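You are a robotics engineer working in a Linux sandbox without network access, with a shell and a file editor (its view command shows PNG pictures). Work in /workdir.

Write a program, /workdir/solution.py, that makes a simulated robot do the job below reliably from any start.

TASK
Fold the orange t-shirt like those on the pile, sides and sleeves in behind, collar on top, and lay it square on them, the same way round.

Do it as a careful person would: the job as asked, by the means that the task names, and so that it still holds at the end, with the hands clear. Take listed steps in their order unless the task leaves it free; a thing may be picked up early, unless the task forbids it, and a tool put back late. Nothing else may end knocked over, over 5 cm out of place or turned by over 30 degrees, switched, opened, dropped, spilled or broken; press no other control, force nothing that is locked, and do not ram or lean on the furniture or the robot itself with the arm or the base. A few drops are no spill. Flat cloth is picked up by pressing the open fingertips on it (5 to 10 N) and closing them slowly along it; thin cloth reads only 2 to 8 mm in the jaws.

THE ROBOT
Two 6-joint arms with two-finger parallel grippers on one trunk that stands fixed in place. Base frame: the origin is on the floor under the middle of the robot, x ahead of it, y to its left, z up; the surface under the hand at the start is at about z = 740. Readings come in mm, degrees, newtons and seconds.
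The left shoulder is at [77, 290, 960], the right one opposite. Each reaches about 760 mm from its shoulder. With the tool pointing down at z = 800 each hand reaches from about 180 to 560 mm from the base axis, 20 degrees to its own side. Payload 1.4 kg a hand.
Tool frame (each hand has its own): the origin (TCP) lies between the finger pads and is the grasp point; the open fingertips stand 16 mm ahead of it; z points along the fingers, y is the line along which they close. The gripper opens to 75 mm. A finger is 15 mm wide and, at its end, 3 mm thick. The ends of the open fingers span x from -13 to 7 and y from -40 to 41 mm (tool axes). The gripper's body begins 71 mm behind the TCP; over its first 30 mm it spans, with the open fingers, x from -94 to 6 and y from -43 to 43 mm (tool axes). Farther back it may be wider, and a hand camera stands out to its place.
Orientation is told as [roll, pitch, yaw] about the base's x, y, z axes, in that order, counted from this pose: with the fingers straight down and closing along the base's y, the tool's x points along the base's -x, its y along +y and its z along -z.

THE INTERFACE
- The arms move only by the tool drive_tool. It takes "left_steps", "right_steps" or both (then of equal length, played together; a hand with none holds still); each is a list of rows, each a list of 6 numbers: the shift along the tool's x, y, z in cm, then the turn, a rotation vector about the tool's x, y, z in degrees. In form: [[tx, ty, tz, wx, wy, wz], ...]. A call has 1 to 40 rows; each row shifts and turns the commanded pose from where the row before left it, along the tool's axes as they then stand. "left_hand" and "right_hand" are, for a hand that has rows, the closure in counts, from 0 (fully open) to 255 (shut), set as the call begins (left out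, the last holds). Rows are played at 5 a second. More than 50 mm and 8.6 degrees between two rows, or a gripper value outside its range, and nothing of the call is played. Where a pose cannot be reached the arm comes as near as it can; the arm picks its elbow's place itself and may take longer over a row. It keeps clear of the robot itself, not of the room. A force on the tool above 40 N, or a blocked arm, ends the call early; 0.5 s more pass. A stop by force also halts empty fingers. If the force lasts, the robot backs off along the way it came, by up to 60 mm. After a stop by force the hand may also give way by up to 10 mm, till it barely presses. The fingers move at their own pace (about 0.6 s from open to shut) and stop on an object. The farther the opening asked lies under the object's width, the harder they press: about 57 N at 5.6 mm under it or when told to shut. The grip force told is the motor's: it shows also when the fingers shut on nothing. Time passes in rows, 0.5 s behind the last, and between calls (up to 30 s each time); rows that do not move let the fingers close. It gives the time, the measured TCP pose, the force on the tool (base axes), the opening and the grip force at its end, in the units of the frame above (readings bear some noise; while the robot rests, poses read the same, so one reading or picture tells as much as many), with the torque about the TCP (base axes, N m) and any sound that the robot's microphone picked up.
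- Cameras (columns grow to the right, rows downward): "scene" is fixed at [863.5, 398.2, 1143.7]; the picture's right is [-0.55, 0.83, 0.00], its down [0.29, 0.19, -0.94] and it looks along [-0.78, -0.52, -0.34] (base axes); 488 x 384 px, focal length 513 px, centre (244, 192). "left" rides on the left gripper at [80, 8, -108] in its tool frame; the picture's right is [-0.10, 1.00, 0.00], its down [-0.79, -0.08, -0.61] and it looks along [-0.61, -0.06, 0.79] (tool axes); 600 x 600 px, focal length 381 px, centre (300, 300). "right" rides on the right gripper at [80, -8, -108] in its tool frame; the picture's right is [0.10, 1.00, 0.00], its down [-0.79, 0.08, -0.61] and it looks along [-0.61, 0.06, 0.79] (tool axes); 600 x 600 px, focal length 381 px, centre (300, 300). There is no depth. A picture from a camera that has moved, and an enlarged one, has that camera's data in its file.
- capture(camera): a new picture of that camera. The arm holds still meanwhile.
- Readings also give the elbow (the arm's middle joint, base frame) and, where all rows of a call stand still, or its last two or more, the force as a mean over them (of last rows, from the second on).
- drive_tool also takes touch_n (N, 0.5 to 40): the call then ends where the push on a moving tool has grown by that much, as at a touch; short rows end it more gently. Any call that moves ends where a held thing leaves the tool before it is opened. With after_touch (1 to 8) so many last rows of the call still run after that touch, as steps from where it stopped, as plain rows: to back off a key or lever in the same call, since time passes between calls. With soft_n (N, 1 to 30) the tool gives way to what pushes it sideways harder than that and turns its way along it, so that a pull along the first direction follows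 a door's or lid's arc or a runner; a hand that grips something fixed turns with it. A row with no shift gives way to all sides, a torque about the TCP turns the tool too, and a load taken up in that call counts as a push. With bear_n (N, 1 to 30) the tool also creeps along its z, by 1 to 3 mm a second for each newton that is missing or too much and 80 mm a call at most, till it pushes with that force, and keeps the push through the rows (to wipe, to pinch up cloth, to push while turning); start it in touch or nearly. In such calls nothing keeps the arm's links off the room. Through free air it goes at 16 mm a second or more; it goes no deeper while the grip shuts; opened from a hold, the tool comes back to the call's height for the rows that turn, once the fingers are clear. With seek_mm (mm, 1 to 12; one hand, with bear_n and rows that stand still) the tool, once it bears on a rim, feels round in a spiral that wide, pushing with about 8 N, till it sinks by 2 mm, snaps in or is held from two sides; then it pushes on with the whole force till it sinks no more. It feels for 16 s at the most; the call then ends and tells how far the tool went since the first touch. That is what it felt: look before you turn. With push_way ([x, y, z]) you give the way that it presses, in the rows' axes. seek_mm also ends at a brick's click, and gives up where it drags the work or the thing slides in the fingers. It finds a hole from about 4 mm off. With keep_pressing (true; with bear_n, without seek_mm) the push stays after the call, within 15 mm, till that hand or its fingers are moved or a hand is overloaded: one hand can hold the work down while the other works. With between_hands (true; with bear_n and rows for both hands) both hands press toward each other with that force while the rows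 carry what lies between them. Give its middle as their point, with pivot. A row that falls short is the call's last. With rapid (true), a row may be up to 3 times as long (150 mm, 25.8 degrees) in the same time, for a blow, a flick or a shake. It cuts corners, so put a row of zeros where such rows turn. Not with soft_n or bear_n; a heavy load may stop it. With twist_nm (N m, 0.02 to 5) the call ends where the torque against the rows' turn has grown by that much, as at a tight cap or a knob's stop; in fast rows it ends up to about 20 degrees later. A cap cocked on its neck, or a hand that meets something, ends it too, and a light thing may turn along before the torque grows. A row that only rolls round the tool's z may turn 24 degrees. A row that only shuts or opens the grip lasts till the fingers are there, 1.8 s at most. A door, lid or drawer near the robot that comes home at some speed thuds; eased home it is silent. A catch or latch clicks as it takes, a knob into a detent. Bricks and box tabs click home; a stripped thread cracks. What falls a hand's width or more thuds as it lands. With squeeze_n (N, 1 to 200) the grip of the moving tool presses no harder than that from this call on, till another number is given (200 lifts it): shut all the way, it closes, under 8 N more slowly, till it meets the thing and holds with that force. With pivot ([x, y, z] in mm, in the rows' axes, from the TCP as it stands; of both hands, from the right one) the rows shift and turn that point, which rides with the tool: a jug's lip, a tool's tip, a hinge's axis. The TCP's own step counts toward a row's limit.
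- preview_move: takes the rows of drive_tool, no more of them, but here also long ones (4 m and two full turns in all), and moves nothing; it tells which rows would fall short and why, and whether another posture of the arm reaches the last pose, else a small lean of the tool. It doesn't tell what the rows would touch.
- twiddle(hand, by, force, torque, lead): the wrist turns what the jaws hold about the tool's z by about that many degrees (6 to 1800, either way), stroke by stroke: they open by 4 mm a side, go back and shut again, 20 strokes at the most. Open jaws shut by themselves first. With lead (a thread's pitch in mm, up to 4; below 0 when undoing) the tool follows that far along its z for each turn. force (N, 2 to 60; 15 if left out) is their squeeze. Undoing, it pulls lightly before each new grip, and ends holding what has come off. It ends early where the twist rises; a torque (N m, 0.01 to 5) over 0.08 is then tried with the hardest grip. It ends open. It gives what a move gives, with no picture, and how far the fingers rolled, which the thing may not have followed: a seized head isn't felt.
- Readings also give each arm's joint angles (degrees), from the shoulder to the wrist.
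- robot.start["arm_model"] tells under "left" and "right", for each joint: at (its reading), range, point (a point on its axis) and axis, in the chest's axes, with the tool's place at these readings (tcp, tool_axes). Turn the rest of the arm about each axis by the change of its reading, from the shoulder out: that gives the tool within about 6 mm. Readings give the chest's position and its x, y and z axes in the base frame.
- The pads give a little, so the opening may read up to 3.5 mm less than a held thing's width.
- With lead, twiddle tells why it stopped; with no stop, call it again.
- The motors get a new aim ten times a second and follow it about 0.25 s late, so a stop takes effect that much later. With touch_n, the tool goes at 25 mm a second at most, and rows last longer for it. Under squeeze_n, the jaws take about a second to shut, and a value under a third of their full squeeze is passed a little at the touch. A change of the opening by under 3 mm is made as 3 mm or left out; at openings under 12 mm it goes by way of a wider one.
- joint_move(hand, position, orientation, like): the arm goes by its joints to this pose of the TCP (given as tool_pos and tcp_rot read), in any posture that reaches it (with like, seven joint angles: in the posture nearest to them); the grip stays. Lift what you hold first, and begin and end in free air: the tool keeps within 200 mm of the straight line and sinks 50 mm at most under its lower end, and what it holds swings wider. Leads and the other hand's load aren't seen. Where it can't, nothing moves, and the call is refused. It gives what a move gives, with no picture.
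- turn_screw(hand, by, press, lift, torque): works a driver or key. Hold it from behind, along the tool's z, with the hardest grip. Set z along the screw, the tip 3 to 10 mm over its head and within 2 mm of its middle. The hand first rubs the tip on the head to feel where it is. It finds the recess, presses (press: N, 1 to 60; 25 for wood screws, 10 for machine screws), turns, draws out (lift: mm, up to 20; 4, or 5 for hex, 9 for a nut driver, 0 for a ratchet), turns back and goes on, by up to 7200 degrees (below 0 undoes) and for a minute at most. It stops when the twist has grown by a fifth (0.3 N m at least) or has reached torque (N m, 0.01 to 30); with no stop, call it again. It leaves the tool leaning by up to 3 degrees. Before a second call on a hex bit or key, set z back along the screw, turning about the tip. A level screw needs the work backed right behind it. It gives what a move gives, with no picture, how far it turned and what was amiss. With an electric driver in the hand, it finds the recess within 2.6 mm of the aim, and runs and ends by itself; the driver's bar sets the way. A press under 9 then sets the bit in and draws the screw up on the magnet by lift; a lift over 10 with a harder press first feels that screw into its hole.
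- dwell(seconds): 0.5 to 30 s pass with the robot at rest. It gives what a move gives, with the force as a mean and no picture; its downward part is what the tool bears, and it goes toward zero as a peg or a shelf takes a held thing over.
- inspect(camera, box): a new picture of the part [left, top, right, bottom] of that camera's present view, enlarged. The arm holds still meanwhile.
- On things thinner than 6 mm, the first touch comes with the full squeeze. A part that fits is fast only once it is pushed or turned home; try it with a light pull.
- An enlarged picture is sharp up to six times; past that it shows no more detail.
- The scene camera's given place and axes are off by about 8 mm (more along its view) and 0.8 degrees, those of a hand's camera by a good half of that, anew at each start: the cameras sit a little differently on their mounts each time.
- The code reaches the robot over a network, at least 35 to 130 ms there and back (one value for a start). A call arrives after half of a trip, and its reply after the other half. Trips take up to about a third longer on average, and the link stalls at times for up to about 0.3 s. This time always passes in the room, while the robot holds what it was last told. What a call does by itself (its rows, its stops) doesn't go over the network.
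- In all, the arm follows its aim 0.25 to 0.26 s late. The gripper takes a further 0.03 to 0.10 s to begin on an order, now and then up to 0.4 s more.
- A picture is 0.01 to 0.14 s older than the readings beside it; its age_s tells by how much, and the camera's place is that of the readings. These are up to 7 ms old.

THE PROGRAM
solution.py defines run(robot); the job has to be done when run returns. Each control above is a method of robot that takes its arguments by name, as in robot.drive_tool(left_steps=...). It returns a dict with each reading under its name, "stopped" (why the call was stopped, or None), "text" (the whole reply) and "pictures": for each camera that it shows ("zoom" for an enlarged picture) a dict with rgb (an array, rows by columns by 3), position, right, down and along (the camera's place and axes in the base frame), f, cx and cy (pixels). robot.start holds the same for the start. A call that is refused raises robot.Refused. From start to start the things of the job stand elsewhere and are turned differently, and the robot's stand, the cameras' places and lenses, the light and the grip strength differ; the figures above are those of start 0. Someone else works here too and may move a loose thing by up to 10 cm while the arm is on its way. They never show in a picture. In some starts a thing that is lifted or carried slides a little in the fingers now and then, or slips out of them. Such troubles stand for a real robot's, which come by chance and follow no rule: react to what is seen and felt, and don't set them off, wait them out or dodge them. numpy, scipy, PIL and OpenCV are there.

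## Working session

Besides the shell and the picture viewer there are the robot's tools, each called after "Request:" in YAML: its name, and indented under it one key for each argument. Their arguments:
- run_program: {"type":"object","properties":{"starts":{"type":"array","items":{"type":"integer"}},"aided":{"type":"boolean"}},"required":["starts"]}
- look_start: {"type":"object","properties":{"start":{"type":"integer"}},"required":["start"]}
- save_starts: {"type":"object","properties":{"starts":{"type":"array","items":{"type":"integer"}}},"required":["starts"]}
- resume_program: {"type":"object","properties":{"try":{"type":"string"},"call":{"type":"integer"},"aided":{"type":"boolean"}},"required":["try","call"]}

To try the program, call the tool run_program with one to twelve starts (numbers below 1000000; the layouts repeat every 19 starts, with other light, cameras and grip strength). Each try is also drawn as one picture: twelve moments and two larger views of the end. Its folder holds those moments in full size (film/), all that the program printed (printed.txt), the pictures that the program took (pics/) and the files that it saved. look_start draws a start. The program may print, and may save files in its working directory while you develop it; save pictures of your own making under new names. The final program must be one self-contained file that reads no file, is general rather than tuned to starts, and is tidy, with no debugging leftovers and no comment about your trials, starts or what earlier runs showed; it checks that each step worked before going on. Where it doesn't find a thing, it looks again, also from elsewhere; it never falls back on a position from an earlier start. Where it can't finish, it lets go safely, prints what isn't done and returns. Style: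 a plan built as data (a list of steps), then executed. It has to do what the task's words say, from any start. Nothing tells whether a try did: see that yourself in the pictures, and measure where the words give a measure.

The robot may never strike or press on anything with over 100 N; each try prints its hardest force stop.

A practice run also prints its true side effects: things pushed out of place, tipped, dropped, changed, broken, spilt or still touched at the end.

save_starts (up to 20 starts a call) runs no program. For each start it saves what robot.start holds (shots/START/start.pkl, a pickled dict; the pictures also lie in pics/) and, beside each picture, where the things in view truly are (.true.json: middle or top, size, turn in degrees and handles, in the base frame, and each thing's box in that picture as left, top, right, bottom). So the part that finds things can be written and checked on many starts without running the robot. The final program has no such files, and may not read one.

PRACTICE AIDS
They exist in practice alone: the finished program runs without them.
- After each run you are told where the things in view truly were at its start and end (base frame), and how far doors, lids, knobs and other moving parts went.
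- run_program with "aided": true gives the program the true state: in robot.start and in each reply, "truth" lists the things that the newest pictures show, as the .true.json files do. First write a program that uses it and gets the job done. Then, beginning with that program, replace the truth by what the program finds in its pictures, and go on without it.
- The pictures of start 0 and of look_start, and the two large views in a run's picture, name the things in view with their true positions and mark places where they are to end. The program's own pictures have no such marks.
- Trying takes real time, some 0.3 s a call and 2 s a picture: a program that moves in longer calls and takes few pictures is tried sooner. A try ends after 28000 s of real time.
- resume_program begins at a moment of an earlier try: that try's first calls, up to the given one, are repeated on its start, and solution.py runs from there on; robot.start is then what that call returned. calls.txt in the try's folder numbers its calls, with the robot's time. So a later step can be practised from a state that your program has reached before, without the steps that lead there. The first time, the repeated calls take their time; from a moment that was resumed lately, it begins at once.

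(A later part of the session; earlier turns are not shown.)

Request:
run_program:
  starts: [0]
  aided: true

```text
start 0: the program ran to its end; ended at 26 s after 19 calls; force stops 0; side effects: none; picture: runs/003_start0/film.png
truly, at the start (base frame, mm): orange t-shirt middle [498.0, 46.0, 766.0], its own corners (two of the hem, then the upper outer ends) [[516.0, 40.0, 741.0], [480.0, 96.0, 741.0], [457.0, 132.0, 745.0], [565.0, -26.0, 741.0]], the middle of its top edge [494.0, 161.0, 741.0], 24% lying open; folded orange t-shirt middle [463.0, -353.0, 771.0], turned -89.0 degrees; folded orange t-shirt middle [461.0, -350.0, 750.0], turned -91.0 degrees
truly, at the end (base frame, mm): orange t-shirt middle [498.0, 46.0, 766.0], its own corners (two of the hem, then the upper outer ends) [[516.0, 40.0, 741.0], [480.0, 96.0, 741.0], [457.0, 132.0, 745.0], [565.0, -26.0, 741.0]], the middle of its top edge [494.0, 161.0, 741.0], 24% lying open; folded orange t-shirt middle [463.0, -353.0, 771.0], turned -89.0 degrees; folded orange t-shirt middle [461.0, -350.0, 750.0], turned -91.0 degrees
es: [32.5, 18.1, 0.0, 84.8, 77.2, 89.9, 32.2]
right_elbow: [146.0, -245.0, 1211.1]
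left joints allow a turn about the tool's z of: [110.0, -130.0]
chest position: [-0.2, 0.0, 960.1]
chest axes: [[1.0, 0.0, 0.0001], [0.0, 1.0, 0.0], [-0.0001, 0.0, 1.0]]
zero 15.6 18.2 None [368.3, 334.6, 754.6] [0.1, -0.6, -0.4] [-1.1, -0.8, 6.6] [-5.5, 35.6, 0.0, 113.4, 30.3, 90.1, -5.9] []
up100 17.8 19.8 None [363.8, 334.8, 837.9] [0.0, 0.4, -0.3] [0.4, -0.3, -0.7] [-5.6, 24.8, 0.0, 107.8, 47.8, 90.1, -5.9] []
dict_keys(['stopped', 'text', 'taken', 'truth', 'pictures'])
taken
18.954874753952026
dict_keys(['stopped', 'text', '2.00 times; it has an f, cx and cy of its own', 'truth', 'pictures'])
2.00 times; it has an f, cx and cy of its own
19.765313148498535 {'position': array([285.7, 343.2, 946.2]), 'right': array([ 1.031e-01,  9.946e-01, -5.000e-04]), 'down': array([ 0.7911, -0.0818,  0.6062]), 'along': array([ 0.603 , -0.0629, -0.7953]), 'f': 761.6, 'cx': 600.0, 'cy': 400.0, 'age_s': 0.116, 'rgb': (600, 600, 3)}
20.58135414123535 {'position': array([285.7, 343.2, 946.1]), 'right': array([ 1.032e-01,  9.946e-01, -5.000e-04]), 'down': array([ 0.7911, -0.0818,  0.6063]), 'along': array([ 0.603 , -0.0629, -0.7952]), 'f': 380.8, 'cx': 300.0, 'cy': 300.0, 'age_s': 0.103, 'rgb': (600, 600, 3)}
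{'stopped': None, 'text': 'left hand would fall short: row 2, 3, 4, 5 (row 2: joint 4 at its end (1 is at the shoulder); short by 20.0 mm and 0.0 degrees; no clear posture reaches the last pose from here)', 'left hand would fall short': 'row 2, 3, 4, 5 (row 2: joint 4 at its end (1 is at the shoulder); short by 20.0 mm and 0.0 degrees; no clear posture reaches the last pose from here)', 'truth': [{'name': 'orange t-shirt', 'centre': [498.0, 46.0, 766.0], 'corners': [[437.0, -34.0, 771.0], [599.0, -43.0, 747.0], [529.0, 156.0, 748.0], [385.0, 79.0, 745.0]], 'top_z': 813.0, 'own_corners': [[516.0, 40.0, 741.0], [480.0, 96.0, 741.0], [457.0, 132.0, 745.0], [565.0, -26.0, 741.0]], 'lies_open': 0.24, 'neck': [494.0, 161.0, 741.0]}, {'name': 'folded orange t-shirt', 'centre': [463.0, -353.0, 771.0], 'size': [189.0, 229.0, 21.0], 'yaw': -89.0, 'tilt': 0, 'foot_top_z': [761.0, 782.0]}, {'name': 'folded orange t-shirt', 'centre': [461.0, -350.0, 750.0], 'size': [189.0, 229.0, 21.0], 'yaw': -91.0, 'tilt': 0, 'foot_top_z': [738.0, 762.0]}], 'pictures': {}}
20.937700986862183
dwell 24.7 25.8 None [364.7, 334.9, 838.3] [0.0, 0.3, -0.3] [-0.7, 0.7, -0.5] [-5.7, 24.8, 0.0, 107.8, 47.7, 90.1, -5.9] []
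```

```bash
cd /workdir; head -c 4500 runs/003_start0/printed.txt; ls -R runs/003_start0; cat runs/003_start0/calls.txt | cut -c1-200
```

```text
start 0.0 0.0 None [303.2, 135.8, 1010.0] [-0.7, -0.1, -0.4] [0.0, 0.6, 0.2] [29.5, 13.0, 0.0, 83.3, 83.4, 89.4, 29.1] ['scene', 'right', 'left']
zero 0.9 0.8 None [303.2, 135.9, 1010.0] [-0.7, -0.1, -0.4] [0.1, -0.1, -0.2] [29.5, 13.0, 0.0, 83.3, 83.3, 89.4, 29.1] []
time_s: 0.8
left_tool_pos: [303.2, 135.9, 1010.0]
left_tcp_rot: [-0.7, -0.1, -0.4]
left_ft_force: [0.1, -0.1, -0.2]
left_mean force: [-0.43, -0.01, -0.14]
left_torque: [0.02, 0.0, -0.01]
left_gripper_width: 75.0
left_finger_force: 0.0
left_joint angles: [29.5, 13.0, 0.0, 83.3, 83.3, 89.4, 29.1]
left_elbow: [128.9, 261.0, 1216.9]
right_tool_pos: [314.7, -109.8, 974.6]
right_tcp_rot: [0.1, 0.1, 0.3]
right_ft_force: [0.6, 0.0, 0.8]
right_mean force: [-0.22, 0.16, 0.19]
right_torque: [-0.02, 0.02, -0.02]
right_gripper_width: 75.0
right_finger_force: 0.1
right_joint angles: [32.5, 18.1, 0.0, 84.8, 77.2, 89.9, 32.2]
right_elbow: [146.0, -245.0, 1211.1]
left joints allow a turn about the tool's z of: [150.0, -90.0]
chest position: [-0.1, 0.0, 960.1]
chest axes: [[1.0, 0.0, 0.0], [0.0, 1.0, 0.0], [0.0, 0.0, 1.0]]
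dict_keys(['stopped', 'text', 'time_s', 'left_tool_pos', 'left_tcp_rot', 'left_ft_force', 'left_mean force', 'left_torque', 'left_gripper_width', 'left_finger_force', 'left_joint angles', 'left_elbow', 'right_tool_pos', 'right_tcp_rot', 'right_ft_force', 'right_mean force', 'right_torque', 'right_gripper_width', 'right_finger_force', 'right_joint angles', 'right_elbow', "left joints allow a turn about the tool's z of", 'chest position', 'chest axes', 'truth', 'pictures'])
zero 1.5 1.6 None [303.2, 135.9, 1010.0] [-0.7, -0.1, -0.4] [0.5, -0.5, -0.2] [29.5, 13.0, 0.0, 83.3, 83.3, 89.4, 29.1] []
zero 2.2 2.4 None [303.2, 135.9, 1010.0] [-0.7, -0.1, -0.4] [-0.6, 0.7, 0.4] [29.5, 13.0, 0.0, 83.3, 83.3, 89.4, 29.1] []
fwd100 3.3 3.8 None [361.9, 134.1, 1010.7] [-0.9, -0.6, -0.2] [-1.6, 0.5, -0.9] [25.4, 25.4, 0.0, 66.3, 87.4, 89.5, 25.2] []
zero 3.9 4.5 None [362.2, 133.8, 1010.7] [-0.9, -0.6, -0.2] [-1.7, -0.2, -1.2] [25.4, 25.5, 0.0, 66.1, 87.5, 89.5, 25.2] []
down100 5.0 6.1 None [367.5, 132.7, 917.2] [-1.0, -0.9, -0.2] [-1.1, -0.1, 0.2] [25.3, 25.8, 0.0, 87.0, 66.0, 89.5, 25.0] []
zero 6.0 6.9 None [367.4, 132.8, 917.1] [-1.0, -0.9, -0.2] [-0.6, -0.1, -0.3] [25.3, 25.8, 0.0, 87.0, 66.0, 89.5, 25.0] []
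left200 7.9 9.5 None [363.5, 334.9, 903.9] [0.0, 0.6, -0.2] [-0.3, 0.2, 0.3] [-5.7, 19.5, 0.0, 99.3, 61.8, 90.0, -5.9] []
up40 8.7 10.5 None [361.7, 334.6, 941.3] [-0.1, 0.9, -0.2] [-0.3, 0.2, -1.7] [-5.7, 17.8, 0.0, 92.9, 70.2, 90.0, -5.9] []
down140 10.2 12.5 None [368.3, 334.8, 812.2] [0.0, -0.6, -0.4] [-0.5, 0.1, 0.2] [-5.6, 27.6, 0.0, 110.1, 41.6, 90.0, -5.9] []
touch 13.3 15.8 stopped in row 14 (left hand): the force on the tool changed by as much as was asked; the commanded pose now lies on the row's line, as far along as the tool got [368.0, 334.4, 755.5] [0.1, -0.5, -0.4] [0.5, -0.4, 0.2] [-5.5, 35.5, 0.0, 113.4, 30.6, 90.1, -5.9] []
time_s: 15.8
left_tool_pos: [368.0, 334.4, 755.5]
left_tcp_rot: [0.1, -0.5, -0.4]
left_ft_force: [0.5, -0.4, 0.2]
left_torque: [0.01, 0.0, 0.03]
left_gripper_width: 75.0
left_finger_force: 0.0
left_joint angles: [-5.5, 35.5, 0.0, 113.4, 30.6, 90.1, -5.9]
left_elbow: [231.9, 317.1, 1175.0]
right_tool_pos: [314.7, -109.9, 974.5]
right_tcp_rot: [0.1, 0.1, 0.3]
right_ft_force: [0.0, 0.0, 0.0]
right_torque: [-0.02, 0.05, 0.02]
right_gripper_width: 75.0
right_finger_force: 0.0
right_joint angles: [32.5, 18.1, 0.0, 84.8, 77.2, 89.9, 32.2]
right_elbow: [146.0, -245.0, 1211.1]
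left joints allow a turn about the tool's z of: [110.0, -130.0]
chest position: [-0.1, 0.0, 960.1]
chest axes: [[1.0, 0.0, 0.0], [0.0, 1.0, 0.0], [0.0, 0.0, 1.0]]
stopped in row 14 (left hand): the force on the tool changed by as much as was asked; the commanded pose now lies on the row's line, as far along as the tool got
bear 14.8 17.4 None [368.3, 334.6, 754.6] [0.1, -0.6, -0.4] [-1.3, 1.2, 7.1] [-5.5, 35.6, 0.0, 113.4, 30.3, 90.1, -5.9] []
time_s: 17.4
left_tool_pos: [368.3, 334.6, 754.6]
left_tcp_rot: [0.1, -0.6, -0.4]
left_ft_force: [-1.3, 1.2, 7.1]
left_mean force: [-1.08, 0.12, 4.1]
left_torque: [-0.24, -0.03, 0.02]
left_gripper_width: 74.9
left_finger_force: 0.2
left_joint angles: [-5.5, 35.6, 0.0, 113.4, 30.3, 90.1, -5.9]
left_elbow: [232.9, 317.0, 1175.1]
right_tool_pos: [314.7, -109.9, 974.5]
right_tcp_rot: [0.1, 0.1, 0.3]
right_ft_force: [0.7, 0.0, -0.3]
right_mean force: [0.09, -0.22, -0.18]
right_torque: [0.01, 0.04, -0.01]
right_gripper_wiruns/003_start0:
calls.txt
film
film.png
pics
printed.txt
solution.py

runs/003_start0/film:
00_0s.png
01_0s.png
02_6s.png
03_6s.png
04_13s.png
05_13s.png
06_18s.png
07_18s.png
08_26s.png
09_26s.png
10_26s.png
11_26s.png

runs/003_start0/pics:
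000_left.json
000_left.png
000_right.json
000_right.png
000_scene.json
000_scene.png
018_left.json
018_left.png
019_zoom.json
019_zoom.png
020_zoom.json
020_zoom.png
1 0.8 s drive_tool
2 1.6 s drive_tool
3 2.4 s drive_tool
4 3.8 s drive_tool
5 4.5 s drive_tool
6 6.1 s drive_tool
7 6.9 s drive_tool
8 9.5 s drive_tool
9 10.5 s drive_tool
10 12.5 s drive_tool
11 15.8 s drive_tool
12 17.4 s drive_tool
13 18.2 s drive_tool
14 19.8 s drive_tool
15 19.9 s capture
16 20.0 s inspect
17 20.1 s inspect
18 20.2 s preview_move
19 25.8 s dwell
```

```bash
mkdir -p /workdir/src /workdir/dev; cd /workdir; cat > src/kin.py <<'E'
import math
import time
import cv2
import numpy as np
from scipy import ndimage, optimize
from scipy.spatial import cKDTree
from scipy.spatial.transform import Rotation

HANDS = ("left", "right")
SIDE = {"left": 1.0, "right": -1.0}
OTHER = {"left": "right", "right": "left"}
UP = np.array([0.0, 0.0, 1.0])
DOWN = np.diag([-1.0, 1.0, -1.0])
LOW = np.array([-148.0, -88.0, 2.0, -88.0, 2.0, -118.0])
HIGH = np.array([173.0, 118.0, 175.0, 88.0, 178.0, 118.0])


def unit(v):
    v = np.asarray(v, float)
    return v / max(np.linalg.norm(v), 1e-9)


def wrap(degrees):
    return (degrees + 180.0) % 360.0 - 180.0


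def heading(v):
    return math.degrees(math.atan2(v[1], v[0]))


def way(degrees):
    return np.array([math.cos(math.radians(degrees)), math.sin(math.radians(degrees))])


def turn(vector):
    return Rotation.from_rotvec(np.asarray(vector, float), degrees=True).as_matrix()


def turn_of(matrix):
    return Rotation.from_matrix(matrix).as_rotvec(degrees=True)


def attitude(yaw=0.0, lean=(0.0, 0.0)):
    """Tool axes: fingers down, turned by yaw, their tips then swung toward lean (degrees)."""
    return turn([lean[1], -lean[0], 0.0]) @ turn([0.0, 0.0, yaw]) @ DOWN


def base_of(hand):
    return np.array([60.0, 300.0 * SIDE[hand]])


def joints_for(hand, p, R):
    s = SIDE[hand]
    w = np.asarray(p, float) - 166.3 * R[:, 2] - 43.9 * R[:, 0]
    dx, dy = w[0] - 60.0, w[1] - 300.0 * s
    r = math.hypot(dx, dy)
    er = np.array([dx / r, dy / r, 0.0])
    et = np.array([-er[1], er[0], 0.0])
    z = R[:, 2]
    a = math.atan2(z @ er, z[2]) % (2 * math.pi)
    q5 = 90.0 + s * math.degrees(math.asin(np.clip(z @ et, -1, 1)))
    n = -math.cos(a) * er + math.sin(a) * UP
    q6 = -s * math.degrees(math.atan2(np.cross(-n, R[:, 0]) @ z, -n @ R[:, 0]))
    u, v = r - 20.0 - 74.0 * math.sin(a), w[2] - 960.0 - 74.0 * math.cos(a)
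    upper, fore = 264.0, 252.2
    c = (u * u + v * v - upper ** 2 - fore ** 2) / (2 * upper * fore)
    if abs(c) > 1:
        return None
    bend = math.acos(c)
    q2 = math.degrees(math.atan2(u, v) - math.atan2(fore * math.sin(bend), upper + fore * c))
    q3 = math.degrees(bend) + 13.76
    return np.array([-s * heading(er), q2, q3, math.degrees(a) - q2 - q3, q5, q6])


def margin(hand, p, R):
    q = joints_for(hand, p, R)
    if q is None:
        return -99.0
    return min((q - LOW).min(), (HIGH - q).min(), (q[2] - 30.0) / 2)
E
cat > dev/t1.py <<'E'
import sys; sys.path.insert(0,'/workdir/src')
from kin import *
def rot(e): return Rotation.from_euler('xyz',e,degrees=True).as_matrix()@DOWN
print(joints_for('left',[303.2, 135.8, 1010.0],rot([-0.7, -0.1, -0.4])))
print(joints_for('right',[268.4, -45.2, 975.6],rot([0.7, 0.1, 0.3])))
print(joints_for('left',[368.3, 334.6, 754.6],rot([0.1, -0.6, -0.4])))
for lean in [-30,-15,0,15,30,45,60,75,90,110]:
    out=[]
    for z in [756,850,950,1050,1150,1250,1350,1450]:
        xs=[x for x in range(100,900,10) if margin('left',[x+60,300,z],attitude(0,(lean,0)))>2]
        out.append(f'{z}:{min(xs)}-{max(xs)}' if xs else f'{z}:--')
    print(lean,' '.join(out))
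E
python3 dev/t1.py
```

```text
[29.52969052 12.92847936 83.30045755 83.34294981 89.43721725 29.13118222]
[45.04527534 18.74437325 83.69538421 77.13847999 89.43244236 44.74797517]
[ -5.54384096  35.64469466 113.39232714  30.35584885  90.0373314
  -5.94351514]
-30 756:100-350 850:100-300 950:100-110 1050:-- 1150:-- 1250:-- 1350:-- 1450:--
-15 756:100-420 850:100-390 950:100-280 1050:-- 1150:-- 1250:-- 1350:-- 1450:--
0 756:100-480 850:100-460 950:100-410 1050:-- 1150:-- 1250:-- 1350:-- 1450:--
15 756:130-540 850:100-530 950:100-490 1050:140-400 1150:-- 1250:-- 1350:-- 1450:--
30 756:200-600 850:100-590 950:100-560 1050:100-490 1150:250-340 1250:-- 1350:-- 1450:--
45 756:260-660 850:190-650 950:100-620 1050:100-570 1150:120-480 1250:-- 1350:-- 1450:--
60 756:330-710 850:290-710 950:160-690 1050:130-640 1150:130-570 1250:140-440 1350:-- 1450:--
75 756:470-730 850:350-740 950:220-740 1050:160-710 1150:150-650 1250:150-560 1350:170-350 1450:--
90 756:590-740 850:540-760 950:350-760 1050:230-750 1150:170-710 1250:170-640 1350:170-520 1450:--
110 756:680-700 850:680-740 950:640-760 1050:510-760 1150:220-740 1250:180-700 1350:180-630 1450:180-490
```

```bash
cd /workdir; cat > dev/t2.py <<'E'
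import sys,pickle; sys.path.insert(0,'/workdir/src')
from kin import *
def rot(e): return Rotation.from_euler('xyz',e,degrees=True).as_matrix()@DOWN
for s in range(19):
    d=pickle.load(open(f'shots/{s}/start.pkl','rb'))
    o=[]
    for h in HANDS:
        R=rot(d[h+'_tcp_rot']);p=np.array(d[h+'_tool_pos']);c=d['pictures'][h]
        o.append((np.round(R.T@(c['position']-p),1),np.round(R.T@c['along'],3)))
    if s<6: print(s,o)
def fk(hand,q):
    s=SIDE[hand]; q=np.radians(q)
    er=np.array([np.cos(q[0]),-s*np.sin(q[0]),0]);et=np.cross(UP,er)
    f=q[1]+q[2]-np.radians(13.76);a=q[1]+q[2]+q[3]
    dd=lambda t:np.sin(t)*er+np.cos(t)*UP
    w=np.array([60,300*s,960])+20*er+264*dd(q[1])+252.2*dd(f)+74*dd(a)
    n=dd(a-np.pi/2);de=s*(q[4]-np.pi/2)
    z=np.cos(de)*dd(a)+np.sin(de)*et
    x=turn(-s*np.degrees(q[5])*z)@(-n)
    return w+166.3*z+43.9*x,np.c_[x,np.cross(z,x),z]
d=pickle.load(open(f'shots/0/start.pkl','rb'));h='left'
R=rot(d[h+'_tcp_rot']);p=np.array(d[h+'_tool_pos']);c=d['pictures'][h]
cp=R.T@(c['position']-p);cR=R.T@np.c_[c['right'],c['down'],c['along']]
print(fk('left',joints_for(h,p,R))[0])
for T in [(480,100),(480,300),(480,-100),(350,400)]:
    g=np.array([[T[0]+a,T[1]+b,740] for a in np.linspace(-280,280,15) for b in np.linspace(-320,320,15)])
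    def ev(q):
        p,R=fk(h,q);C=p+R@cp;K=R@cR
        v=(g-C)@K;u=v[:,:2]/np.maximum(v[:,2:],1)*381+300
        ok=(v[:,2]>1)&(u[:,0]>0)&(u[:,0]<600)&(u[:,1]>0)&((u[:,1]<260)|((u[:,1]<440)&(abs(u[:,0]-300)>(u[:,1]-260)*.9+10)))
        cs=(C[2]-740)/np.linalg.norm(g-C,axis=1)
        return -(ok*cs**2).mean()+max(0,900-p[2])*.01+max(0,180-C[0])*.01+max(0,180-p[0])*.01,p,R,C,K,ok.mean()
    r=optimize.differential_evolution(lambda q:ev(q)[0],list(zip([-80,-40,20,-84,6,-114],[100,90,170,84,174,114])),seed=1,maxiter=100,tol=1e-3,polish=False)
    e=ev(r.x);print(T,np.round(r.x),round(e[0],2),np.round(e[1]),np.round(e[2][:,2],2),'cam',np.round(e[3]),np.round(e[4][:,2],2),e[5])
E
python3 dev/t2.py
```

```text
0 [(array([  79.2,    8. , -107.7]), array([-0.608, -0.061,  0.792])), (array([  80.2,   -7.3, -107.8]), array([-0.609,  0.059,  0.791]))]
1 [(array([  79.7,    7.9, -107.7]), array([-0.609, -0.062,  0.791])), (array([  80.2,   -8. , -107.8]), array([-0.61 ,  0.058,  0.79 ]))]
2 [(array([  79.6,    7.2, -107.6]), array([-0.61 , -0.058,  0.79 ])), (array([  79.4,   -7.3, -107.7]), array([-0.61,  0.06,  0.79]))]
3 [(array([  79.5,    7.5, -107.8]), array([-0.609, -0.059,  0.791])), (array([  79.7,   -7.5, -107.4]), array([-0.61 ,  0.061,  0.79 ]))]
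4 [(array([  80.3,    8.2, -107.7]), array([-0.608, -0.056,  0.792])), (array([  80.2,   -8. , -107.6]), array([-0.609,  0.061,  0.791]))]
5 [(array([  80.1,    8.2, -107.9]), array([-0.61 , -0.061,  0.79 ])), (array([  80. ,   -7.9, -108. ]), array([-0.609,  0.06 ,  0.791]))]
[ 303.2  135.8 1010. ]
(480, 100) [  71.   -9.   80.   84.  124. -113.] -0.7 [ 273.   72. 1192.] [ 0.64 -0.15 -0.75] cam [ 265.   90. 1325.] [ 0.05 -0.13 -0.99] 0.9288888888888889
(480, 300) [-30. -10.  90.  84.  55. 114.] -0.61 [ 363.  325. 1147.] [ 0.48 -0.39 -0.78] cam [ 352.  319. 1280.] [ 0.07  0.06 -1.  ] 0.7777777777777778
(480, -100) [  73.   10.   56.   84.  119. -114.] -0.71 [ 284.  -28. 1215.] [ 0.6  -0.28 -0.75] cam [ 282.    5. 1345.] [-0.   -0.24 -0.97] 0.9288888888888889
(350, 400) [  23.  -22.  101.   84.  122. -114.] -0.6 [ 314.  323. 1130.] [ 0.44  0.38 -0.81] cam [ 314.  325. 1264.] [-0.02 -0.03 -1.  ] 0.7466666666666667
```

```bash
cd /workdir; cat >> src/kin.py <<'E'


def pose_of(hand, joints):
    s = SIDE[hand]
    q = np.radians(joints)
    er = np.array([math.cos(q[0]), -s * math.sin(q[0]), 0.0])
    et = np.array([-er[1], er[0], 0.0])

    def along(angle):
        return math.sin(angle) * er + math.cos(angle) * UP

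    a = q[1] + q[2] + q[3]
    w = (np.array([60.0, 300.0 * s, 960.0]) + 20.0 * er + 264.0 * along(q[1])
         + 252.2 * along(q[1] + q[2] - math.radians(13.76)) + 74.0 * along(a))
    swing = s * (q[4] - math.pi / 2)
    z = math.cos(swing) * along(a) + math.sin(swing) * et
    n = -along(a - math.pi / 2)
    x = math.cos(q[5]) * n - s * math.sin(q[5]) * np.cross(z, n)
    return w + 166.3 * z + 43.9 * x, np.column_stack([x, np.cross(z, x), z])
E
cat > dev/arm0.py <<'E'

import pickle
class Arms:
    def __init__(self, robot):
        self.robot=robot; self.last=robot.start; self.t0=time.time(); self.n=0
        if 'left_tool_pos' not in self.last: self.last=robot.dwell(seconds=0.5)
        self.cmd={h:self.pose(h) for h in HANDS}
        self.log=[]
    def pose(self,h):
        r=self.last
        return np.array(r[h+'_tool_pos'],float), Rotation.from_euler('xyz',r[h+'_tcp_rot'],degrees=True).as_matrix()@DOWN
    def joints(self,h): return np.delete(np.array(self.last[h+'_joint angles']),2)
    def width(self,h): return self.last[h+'_gripper_width']
    def truth(self):
        for t in self.last.get('truth',[]):
            if t['name'].startswith('orange'): return t
    def say(self,tag):
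        r=self.last
        s=f"{tag} real {time.time()-self.t0:.0f} sim {r['time_s']} {(r['stopped'] or '')[:90]}"
        for h in HANDS:
            s+=f" | {h[0]} {r[h+'_tool_pos']} off {np.round(self.pose(h)[0]-self.cmd[h][0],1)} F {r[h+'_ft_force']} w {r[h+'_gripper_width']}"
        print(s)
    def play(self,paths,grip=None,**kw):
        n=max(len(v) for v in paths.values())
        for a in range(0,n,40):
            args={}
            for h,path in paths.items():
                path=(list(path)+[path[-1]]*n)[a:min(n,a+40)]
                rows=[];p0,R0=self.cmd[h]
                for p,R in path:
                    rows.append([float(v) for v in np.r_[R0.T@(p-p0)/10,turn_of(R0.T@R)]]);p0,R0=p,R
                self.cmd[h]=(p0,R0);args[h+'_steps']=rows
                if grip and h in grip: args[h+'_hand']=int(round(255*(1-grip[h]/75)))
            self.last=self.robot.drive_tool(**args,**kw)
            if self.last['stopped'] or 'bear_n' in kw:
                for h in paths: self.cmd[h]=(self.pose(h)[0],self.cmd[h][1] if np.linalg.norm(turn_of(self.cmd[h][1].T@self.pose(h)[1]))<3 else self.pose(h)[1])
                if self.last['stopped']: return False
        return True
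    def line(self,goals,speed=200,start=None):
        start=start or self.cmd
        n=1;g={}
        for h,(p,R) in goals.items():
            p0,R0=start[h];R=R0 if R is None else R;p=np.asarray(p,float);w=turn_of(R0.T@R);g[h]=(p0,R0,p,w)
            n=max(n,math.ceil(np.linalg.norm(p-p0)/(speed/5)),math.ceil(np.linalg.norm(w)/(8 if speed<=250 else 24)))
        return {h:[(p0+(p-p0)*k/n,R0@turn(w*k/n)) for k in range(1,n+1)] for h,(p0,R0,p,w) in g.items()}
    def go(self,*legs,speed=200,grip=None,hold=0,**kw):
        hands={h for l in legs for h in l};paths={h:[] for h in hands};at=dict(self.cmd)
        for l in legs:
            seg=self.line({h:l.get(h,at[h]) for h in hands},speed,at)
            for h in hands: paths[h]+=seg[h];at[h]=seg[h][-1]
        for h in hands: paths[h]+=[at[h]]*hold
        return self.play(paths,grip,**kw)
    def swing(self,goals,grip=None):
        qs={h:(joints_for(h,*self.cmd[h]),np.asarray(g,float) if len(g)==6 else joints_for(h,*g)) for h,g in goals.items()}
        for n in range(2,80):
            paths={h:[pose_of(h,a+(b-a)*k/n) for k in range(n+1)] for h,(a,b) in qs.items()}
            if all(np.linalg.norm(u[0]-v[0])<48 and np.linalg.norm(turn_of(u[1].T@v[1]))<8.4 for P in paths.values() for u,v in zip(P,P[1:])): break
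        return self.play({h:P[1:] for h,P in paths.items()},grip)
    def grip(self,grip,rows=1,**kw):
        return self.play({h:[self.cmd[h]]*rows for h in grip},grip,**kw)
    def snap(self,cam,tag=''):
        r=self.robot.capture(camera=cam);pic=r['pictures'][cam]
        d=dict(pic);d['cam']=cam;d['read']={k:v for k,v in self.last.items() if k not in('pictures','text')};d['truth']=r.get('truth');d['tag']=tag
        pickle.dump(d,open(f'snap_{self.n:03d}.pkl','wb'));self.n+=1
        return d
E
cat > dev/e2.py <<'E'
def run(robot):
    A=Arms(robot)
    V=[[71,-9,80,84,124,-113],[40,-15,90,84,122,-114],[20,-22,101,84,122,-114]]
    park=[-10,-20,100,80,90,0]
    A.swing({'left':V[0],'right':park});A.say('v');A.snap('left')
    A.grip({'left':0});A.snap('left')
    A.swing({'left':V[1],'right':V[1]},grip={'left':75});A.say('v');A.snap('left');A.snap('right')
    A.swing({'left':V[2],'right':V[2]});A.say('v');A.snap('left');A.snap('right')
    A.swing({'left':park,'right':V[0]});A.say('v');A.snap('left');A.snap('right')
    A.swing({'left':(np.array([350,200,980.]),attitude(-30)),'right':(np.array([400,-350,950.]),attitude(0,(-10,0)))});A.say('v');A.snap('left');A.snap('right')
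    A.go({'right':([563,-24,830],attitude(30,(15,8)))});A.say('above');A.snap('right')
    A.go({'right':([563,-24,770],None)},grip={'right':45});A.say('above')
    A.go({'right':([563,-24,730],None)},speed=25,touch_n=5);A.say('touch');A.snap('right')
    A.grip({'right':45},rows=3,bear_n=7);A.say('bear')
    A.grip({'right':0},rows=6,bear_n=7);A.say('shut');A.snap('right')
    A.go({'right':([520,-24,1000],attitude(30,(20,10)))});A.say('lift');A.snap('right');print(A.truth())
    A.go({'right':([480,0,1300],attitude(35,(80*.82,80*.57)))});A.say('lift');A.snap('right');A.snap('scene');A.snap('left');print(A.truth())
    A.go({'right':([450,0,1380],attitude(35,(100*.82,100*.57)))});A.say('lift');A.snap('right');A.snap('scene');A.snap('left');print(A.truth())
E
cat src/kin.py dev/arm0.py dev/e2.py > solution.py
cat > dev/sheet.py <<'E'
import sys,glob,pickle,cv2,numpy as np
run=sys.argv[1]; 
fs=sorted(glob.glob(f'/workdir/runs/{run}*/**/snap_*.pkl',recursive=True))
a,b=(int(sys.argv[2]),int(sys.argv[3])) if len(sys.argv)>3 else (0,len(fs))
S=int(sys.argv[4]) if len(sys.argv)>4 else 400
C=1600//S
ims=[]
for i,f in list(enumerate(fs))[a:b]:
    d=pickle.load(open(f,'rb'));im=d['rgb'][:,:,::-1]
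    k=S/max(im.shape[:2]);im=cv2.resize(im,None,fx=k,fy=k,interpolation=cv2.INTER_AREA);o=np.zeros((S,S,3),np.uint8);o[:im.shape[0],:im.shape[1]]=im[:S,:S]
    cv2.putText(o,f"{i} {d['cam']} {d['tag']}",(4,16),0,.5,(255,255,255),1);ims.append(o)
C=min(C,len(ims))
while len(ims)%C: ims.append(np.zeros((S,S,3),np.uint8))
cv2.imwrite('/workdir/pics/sheet.png',np.vstack([np.hstack(ims[i:i+C]) for i in range(0,len(ims),C)]))
E
```

```text
(no output)
```

Request:
run_program:
  starts: [0]
  aided: true

```text
start 0: the program ran to its end; ended at 39 s after 34 calls; force stops 0; side effects: party tee is still touched; picture: runs/004_start0/film.png
truly, at the start (base frame, mm): orange t-shirt middle [498.0, 46.0, 766.0], its own corners (two of the hem, then the upper outer ends) [[516.0, 40.0, 741.0], [480.0, 96.0, 741.0], [457.0, 132.0, 745.0], [565.0, -26.0, 741.0]], the middle of its top edge [494.0, 161.0, 741.0], 24% lying open; folded orange t-shirt middle [463.0, -353.0, 771.0], turned -89.0 degrees; folded orange t-shirt middle [461.0, -350.0, 750.0], turned -91.0 degrees
truly, at the end (base frame, mm): orange t-shirt middle [486.0, 10.0, 1086.0], its own corners (two of the hem, then the upper outer ends) [[440.0, -47.0, 1130.0], [431.0, 31.0, 936.0], [490.0, -16.0, 870.0], [505.0, -41.0, 1139.0]], the middle of its top edge [481.0, 47.0, 1016.0], 12% lying open
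-4.3  2.3 -0.3] F [-1.3, 0.4, -0.8] w 75.0 | r [397.8, -350.2, 952.5] off [-2.2 -0.2  2.5] F [-2.8, 0.2, -0.6] w 75.0
above real 30 sim 25.3  | l [345.8, 202.1, 979.8] off [-4.2  2.1 -0.2] F [-2.3, -0.2, -0.7] w 75.0 | r [536.0, -69.1, 841.7] off [-27.  -45.1  11.7] F [-0.9, 0.1, 1.0] w 75.0
above real 32 sim 26.4  | l [345.8, 202.0, 979.8] off [-4.2  2.  -0.2] F [-0.8, 0.4, -1.2] w 75.0 | r [546.1, -63.6, 799.3] off [-16.9 -39.6  29.3] F [-0.4, -0.6, 0.2] w 45.0
touch real 45 sim 28.6  | l [345.9, 201.9, 979.9] off [-4.1  1.9 -0.1] F [-1.8, 1.0, -0.4] w 75.0 | r [541.0, -65.2, 758.5] off [-22.  -41.2  28.5] F [-0.7, -0.5, 1.0] w 45.0
bear real 55 sim 29.9  | l [346.0, 201.9, 979.9] off [-4.   1.9 -0.1] F [-1.0, 0.6, 0.6] w 75.0 | r [542.0, -64.8, 756.9] off [0. 0. 0.] F [-5.0, -3.0, 4.8] w 45.0
shut real 73 sim 32.9  | l [346.1, 201.8, 980.0] off [-3.9  1.8  0. ] F [-0.6, 0.0, -0.9] w 75.0 | r [546.0, -60.2, 756.5] off [0. 0. 0.] F [-4.8, -2.1, 6.5] w 1.2
lift real 84 sim 34.8  | l [346.3, 201.9, 980.0] off [-3.7  1.9  0. ] F [-1.0, 0.0, 0.0] w 75.0 | r [522.9, -32.0, 924.1] off [  2.9  -8.  -75.9] F [-2.3, -1.3, 0.9] w 0.9
{'name': 'orange t-shirt', 'centre': [499.0, 36.0, 785.0], 'corners': [[557.0, -70.0, 753.0], [546.0, 128.0, 757.0], [454.0, 174.0, 744.0], [409.0, -15.0, 784.0]], 'top_z': 913.0, 'own_corners': [[518.0, -35.0, 743.0], [478.0, 86.0, 741.0], [453.0, 118.0, 748.0], [551.0, -53.0, 743.0]], 'lies_open': 0.21, 'neck': [498.0, 159.0, 742.0]}
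lift real 96 sim 37.1  | l [346.3, 201.8, 980.0] off [-3.7  1.8  0. ] F [-0.9, 1.5, -0.8] w 75.0 | r [500.9, -3.5, 1207.3] off [ 20.9  -3.5 -92.7] F [0.7, 0.6, 0.1] w 1.0
{'name': 'orange t-shirt', 'centre': [508.0, 18.0, 999.0], 'corners': [[556.0, -50.0, 902.0], [592.0, 34.0, 1018.0], [459.0, 107.0, 892.0], [421.0, 3.0, 948.0]], 'top_z': 1213.0, 'own_corners': [[464.0, -50.0, 1045.0], [447.0, 42.0, 853.0], [518.0, 11.0, 782.0], [533.0, -35.0, 1047.0]], 'lies_open': 0.13, 'neck': [497.0, 61.0, 930.0]}
lift real 105 sim 38.6  | l [346.4, 201.8, 980.0] off [-3.6  1.8  0. ] F [-0.6, 0.9, -0.3] w 75.0 | r [475.7, 0.5, 1287.4] off [ 25.7   0.5 -92.6] F [1.7, 0.8, 0.2] w 1.0
{'name': 'orange t-shirt', 'centre': [480.0, 18.0, 1086.0], 'corners': [[521.0, -58.0, 990.0], [566.0, 26.0, 1107.0], [437.0, 106.0, 977.0], [392.0, 12.0, 1035.0]], 'top_z': 1301.0, 'own_corners': [[435.0, -39.0, 1129.0], [422.0, 43.0, 939.0], [484.0, 1.0, 869.0], [501.0, -35.0, 1137.0]], 'lies_open': 0.13, 'neck': [473.0, 58.0, 1017.0]}
```

```bash
cd /workdir; ls runs/004_start0; head -6 runs/004_start0/printed.txt; python3 dev/sheet.py 004 0 20 320
```

```text
calls.txt
film
film.png
pics
printed.txt
snap_000.pkl
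snap_001.pkl
snap_002.pkl
snap_003.pkl
snap_004.pkl
snap_005.pkl
snap_006.pkl
snap_007.pkl
snap_008.pkl
snap_009.pkl
snap_010.pkl
snap_011.pkl
snap_012.pkl
snap_013.pkl
snap_014.pkl
snap_015.pkl
snap_016.pkl
snap_017.pkl
snap_018.pkl
snap_019.pkl
solution.py
v real 5 sim 5.3  | l [273.9, 69.9, 1188.7] off [ 1.1 -0.6 -4.2] F [0.5, 0.4, -1.0] w 75.0 | r [261.1, -334.3, 1070.1] off [2.7 0.7 1.2] F [0.6, 0.5, 0.2] w 75.0
v real 11 sim 11.4  | l [338.4, 224.6, 1164.8] off [ 1.6 -2.6  3. ] F [0.0, -0.7, 1.8] w 75.0 | r [338.0, -227.4, 1157.7] off [ 1.2 -0.2 -4.1] F [-1.0, -1.7, -1.5] w 75.0
v real 14 sim 12.9  | l [315.1, 340.1, 1134.5] off [3.  1.9 4.2] F [0.8, -1.6, 2.0] w 75.0 | r [313.5, -337.4, 1132.7] off [1.4 0.8 2.4] F [0.9, 0.9, 1.0] w 75.0
v real 19 sim 17.3  | l [255.2, 336.0, 1066.5] off [-3.2  1.  -2.4] F [-0.6, -0.2, 0.3] w 75.0 | r [271.9, -70.2, 1189.1] off [-0.9  0.3 -3.8] F [-0.3, -0.6, -1.7] w 75.0
v real 26 sim 22.7  | l [345.7, 202.3, 979.7] off [-4.3  2.3 -0.3] F [-1.3, 0.4, -0.8] w 75.0 | r [397.8, -350.2, 952.5] off [-2.2 -0.2  2.5] F [-2.8, 0.2, -0.6] w 75.0
above real 30 sim 25.3  | l [345.8, 202.1, 979.8] off [-4.2  2.1 -0.2] F [-2.3, -0.2, -0.7] w 75.0 | r [536.0, -69.1, 841.7] off [-27.  -45.1  11.7] F [-0.9, 0.1, 1.0] w 75.0
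```

View /workdir/pics/sheet.png

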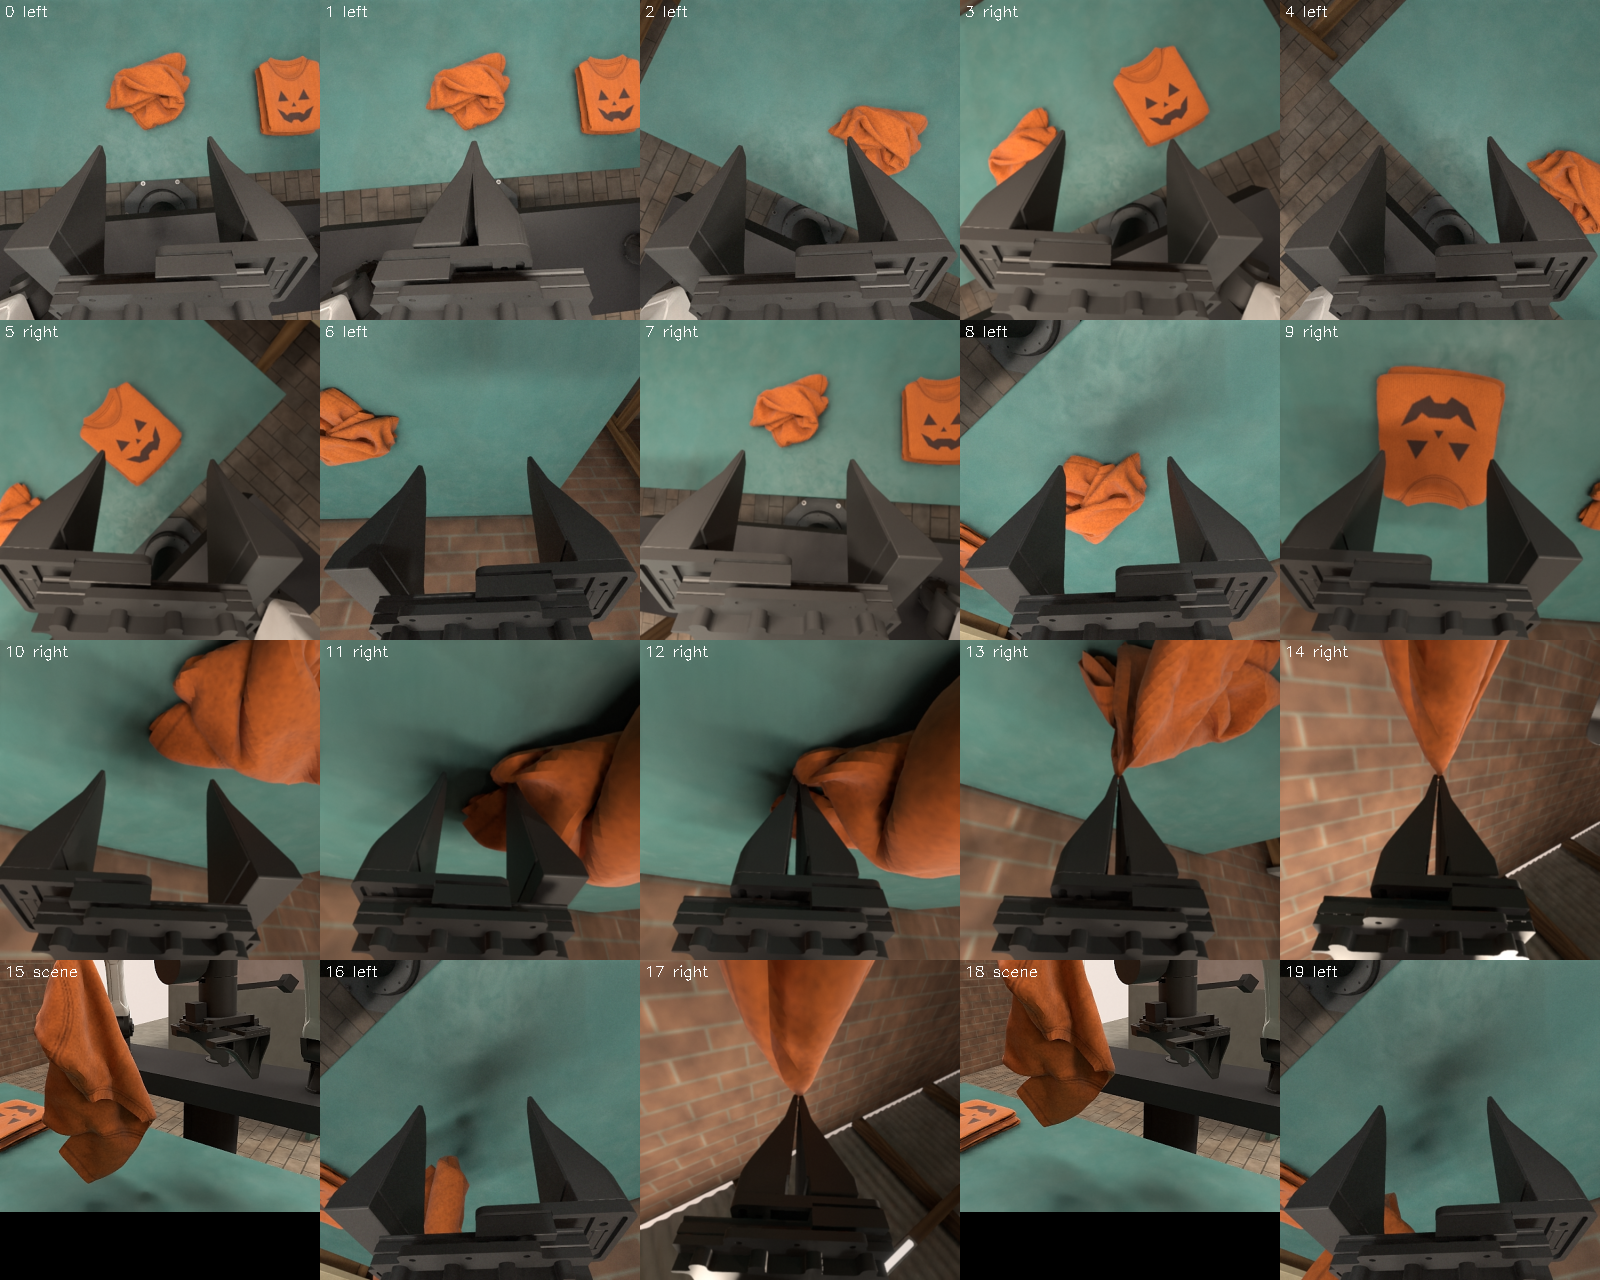

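```bash
cd /workdir; cat >> dev/arm0.py <<'E'
    def zoom(self,cam,box,tag=''):
        r=self.robot.inspect(camera=cam,box=[int(b) for b in box]);pic=r['pictures']['zoom']
        d=dict(pic);d['cam']=cam;d['read']={k:v for k,v in self.last.items() if k not in('pictures','text')};d['truth']=r.get('truth');d['tag']=tag+' zoom'
        pickle.dump(d,open(f'snap_{self.n:03d}.pkl','wb'));self.n+=1
        return d
def proj(d,P):
    v=(np.asarray(P,float)-d['position'])@np.c_[d['right'],d['down'],d['along']]
    return v[...,:2]/v[...,2:]*d['f']+[d['cx'],d['cy']]
def reach(h,p,yaw=None,least=0,m=4):
    p=np.asarray(p,float);d=unit(p[:2]-base_of(h))
    for lean in range(least,115,3):
        R=attitude(heading(d) if yaw is None else yaw,lean*d)
        if margin(h,p,R)>m: return p,R
    raise Exception(f'unreachable {h} {p}')
E
cat > dev/e3.py <<'E'
def run(robot):
    A=Arms(robot)
    print([ (t['centre'],t.get('yaw')) for t in robot.start['truth']])
    c=np.array(A.truth()['centre'])
    V=[[71,-9,80,84,124,-113],[40,-15,90,84,122,-114],[-10,-22,101,84,122,-114],[-30,-10,90,84,55,114]]
    park=[-10,-20,100,80,90,0]
    A.swing({'left':V[0],'right':park},grip={'left':0,'right':0});d=A.snap('left');A.snap('right')
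    A.swing({'left':V[1],'right':V[1]});A.snap('left');A.snap('right')
    A.swing({'left':V[2],'right':V[2]});A.snap('left');A.snap('right')
    A.swing({'left':park,'right':V[0]});A.snap('left');A.snap('right')
    A.swing({'left':V[3],'right':V[3]});A.snap('left');A.snap('right')
    for h in HANDS:
        dd=unit(c[:2]-base_of(h));r=np.linalg.norm(c[:2]-base_of(h))
        for k,(back,z,yaw) in enumerate([(40,950,0),(0,880,60),(0,880,-60)]):
            try: g=reach(h,np.r_[base_of(h)+dd*min(r-back,640),z],heading(dd)+yaw)
            except Exception as e: print(e);continue
            A.swing({h:g},grip={h:75});A.say('near');A.snap(h)
        A.swing({h:park})
    A.say('end')
E
cat src/kin.py dev/arm0.py dev/e3.py > solution.py
```

```text
(no output)
```

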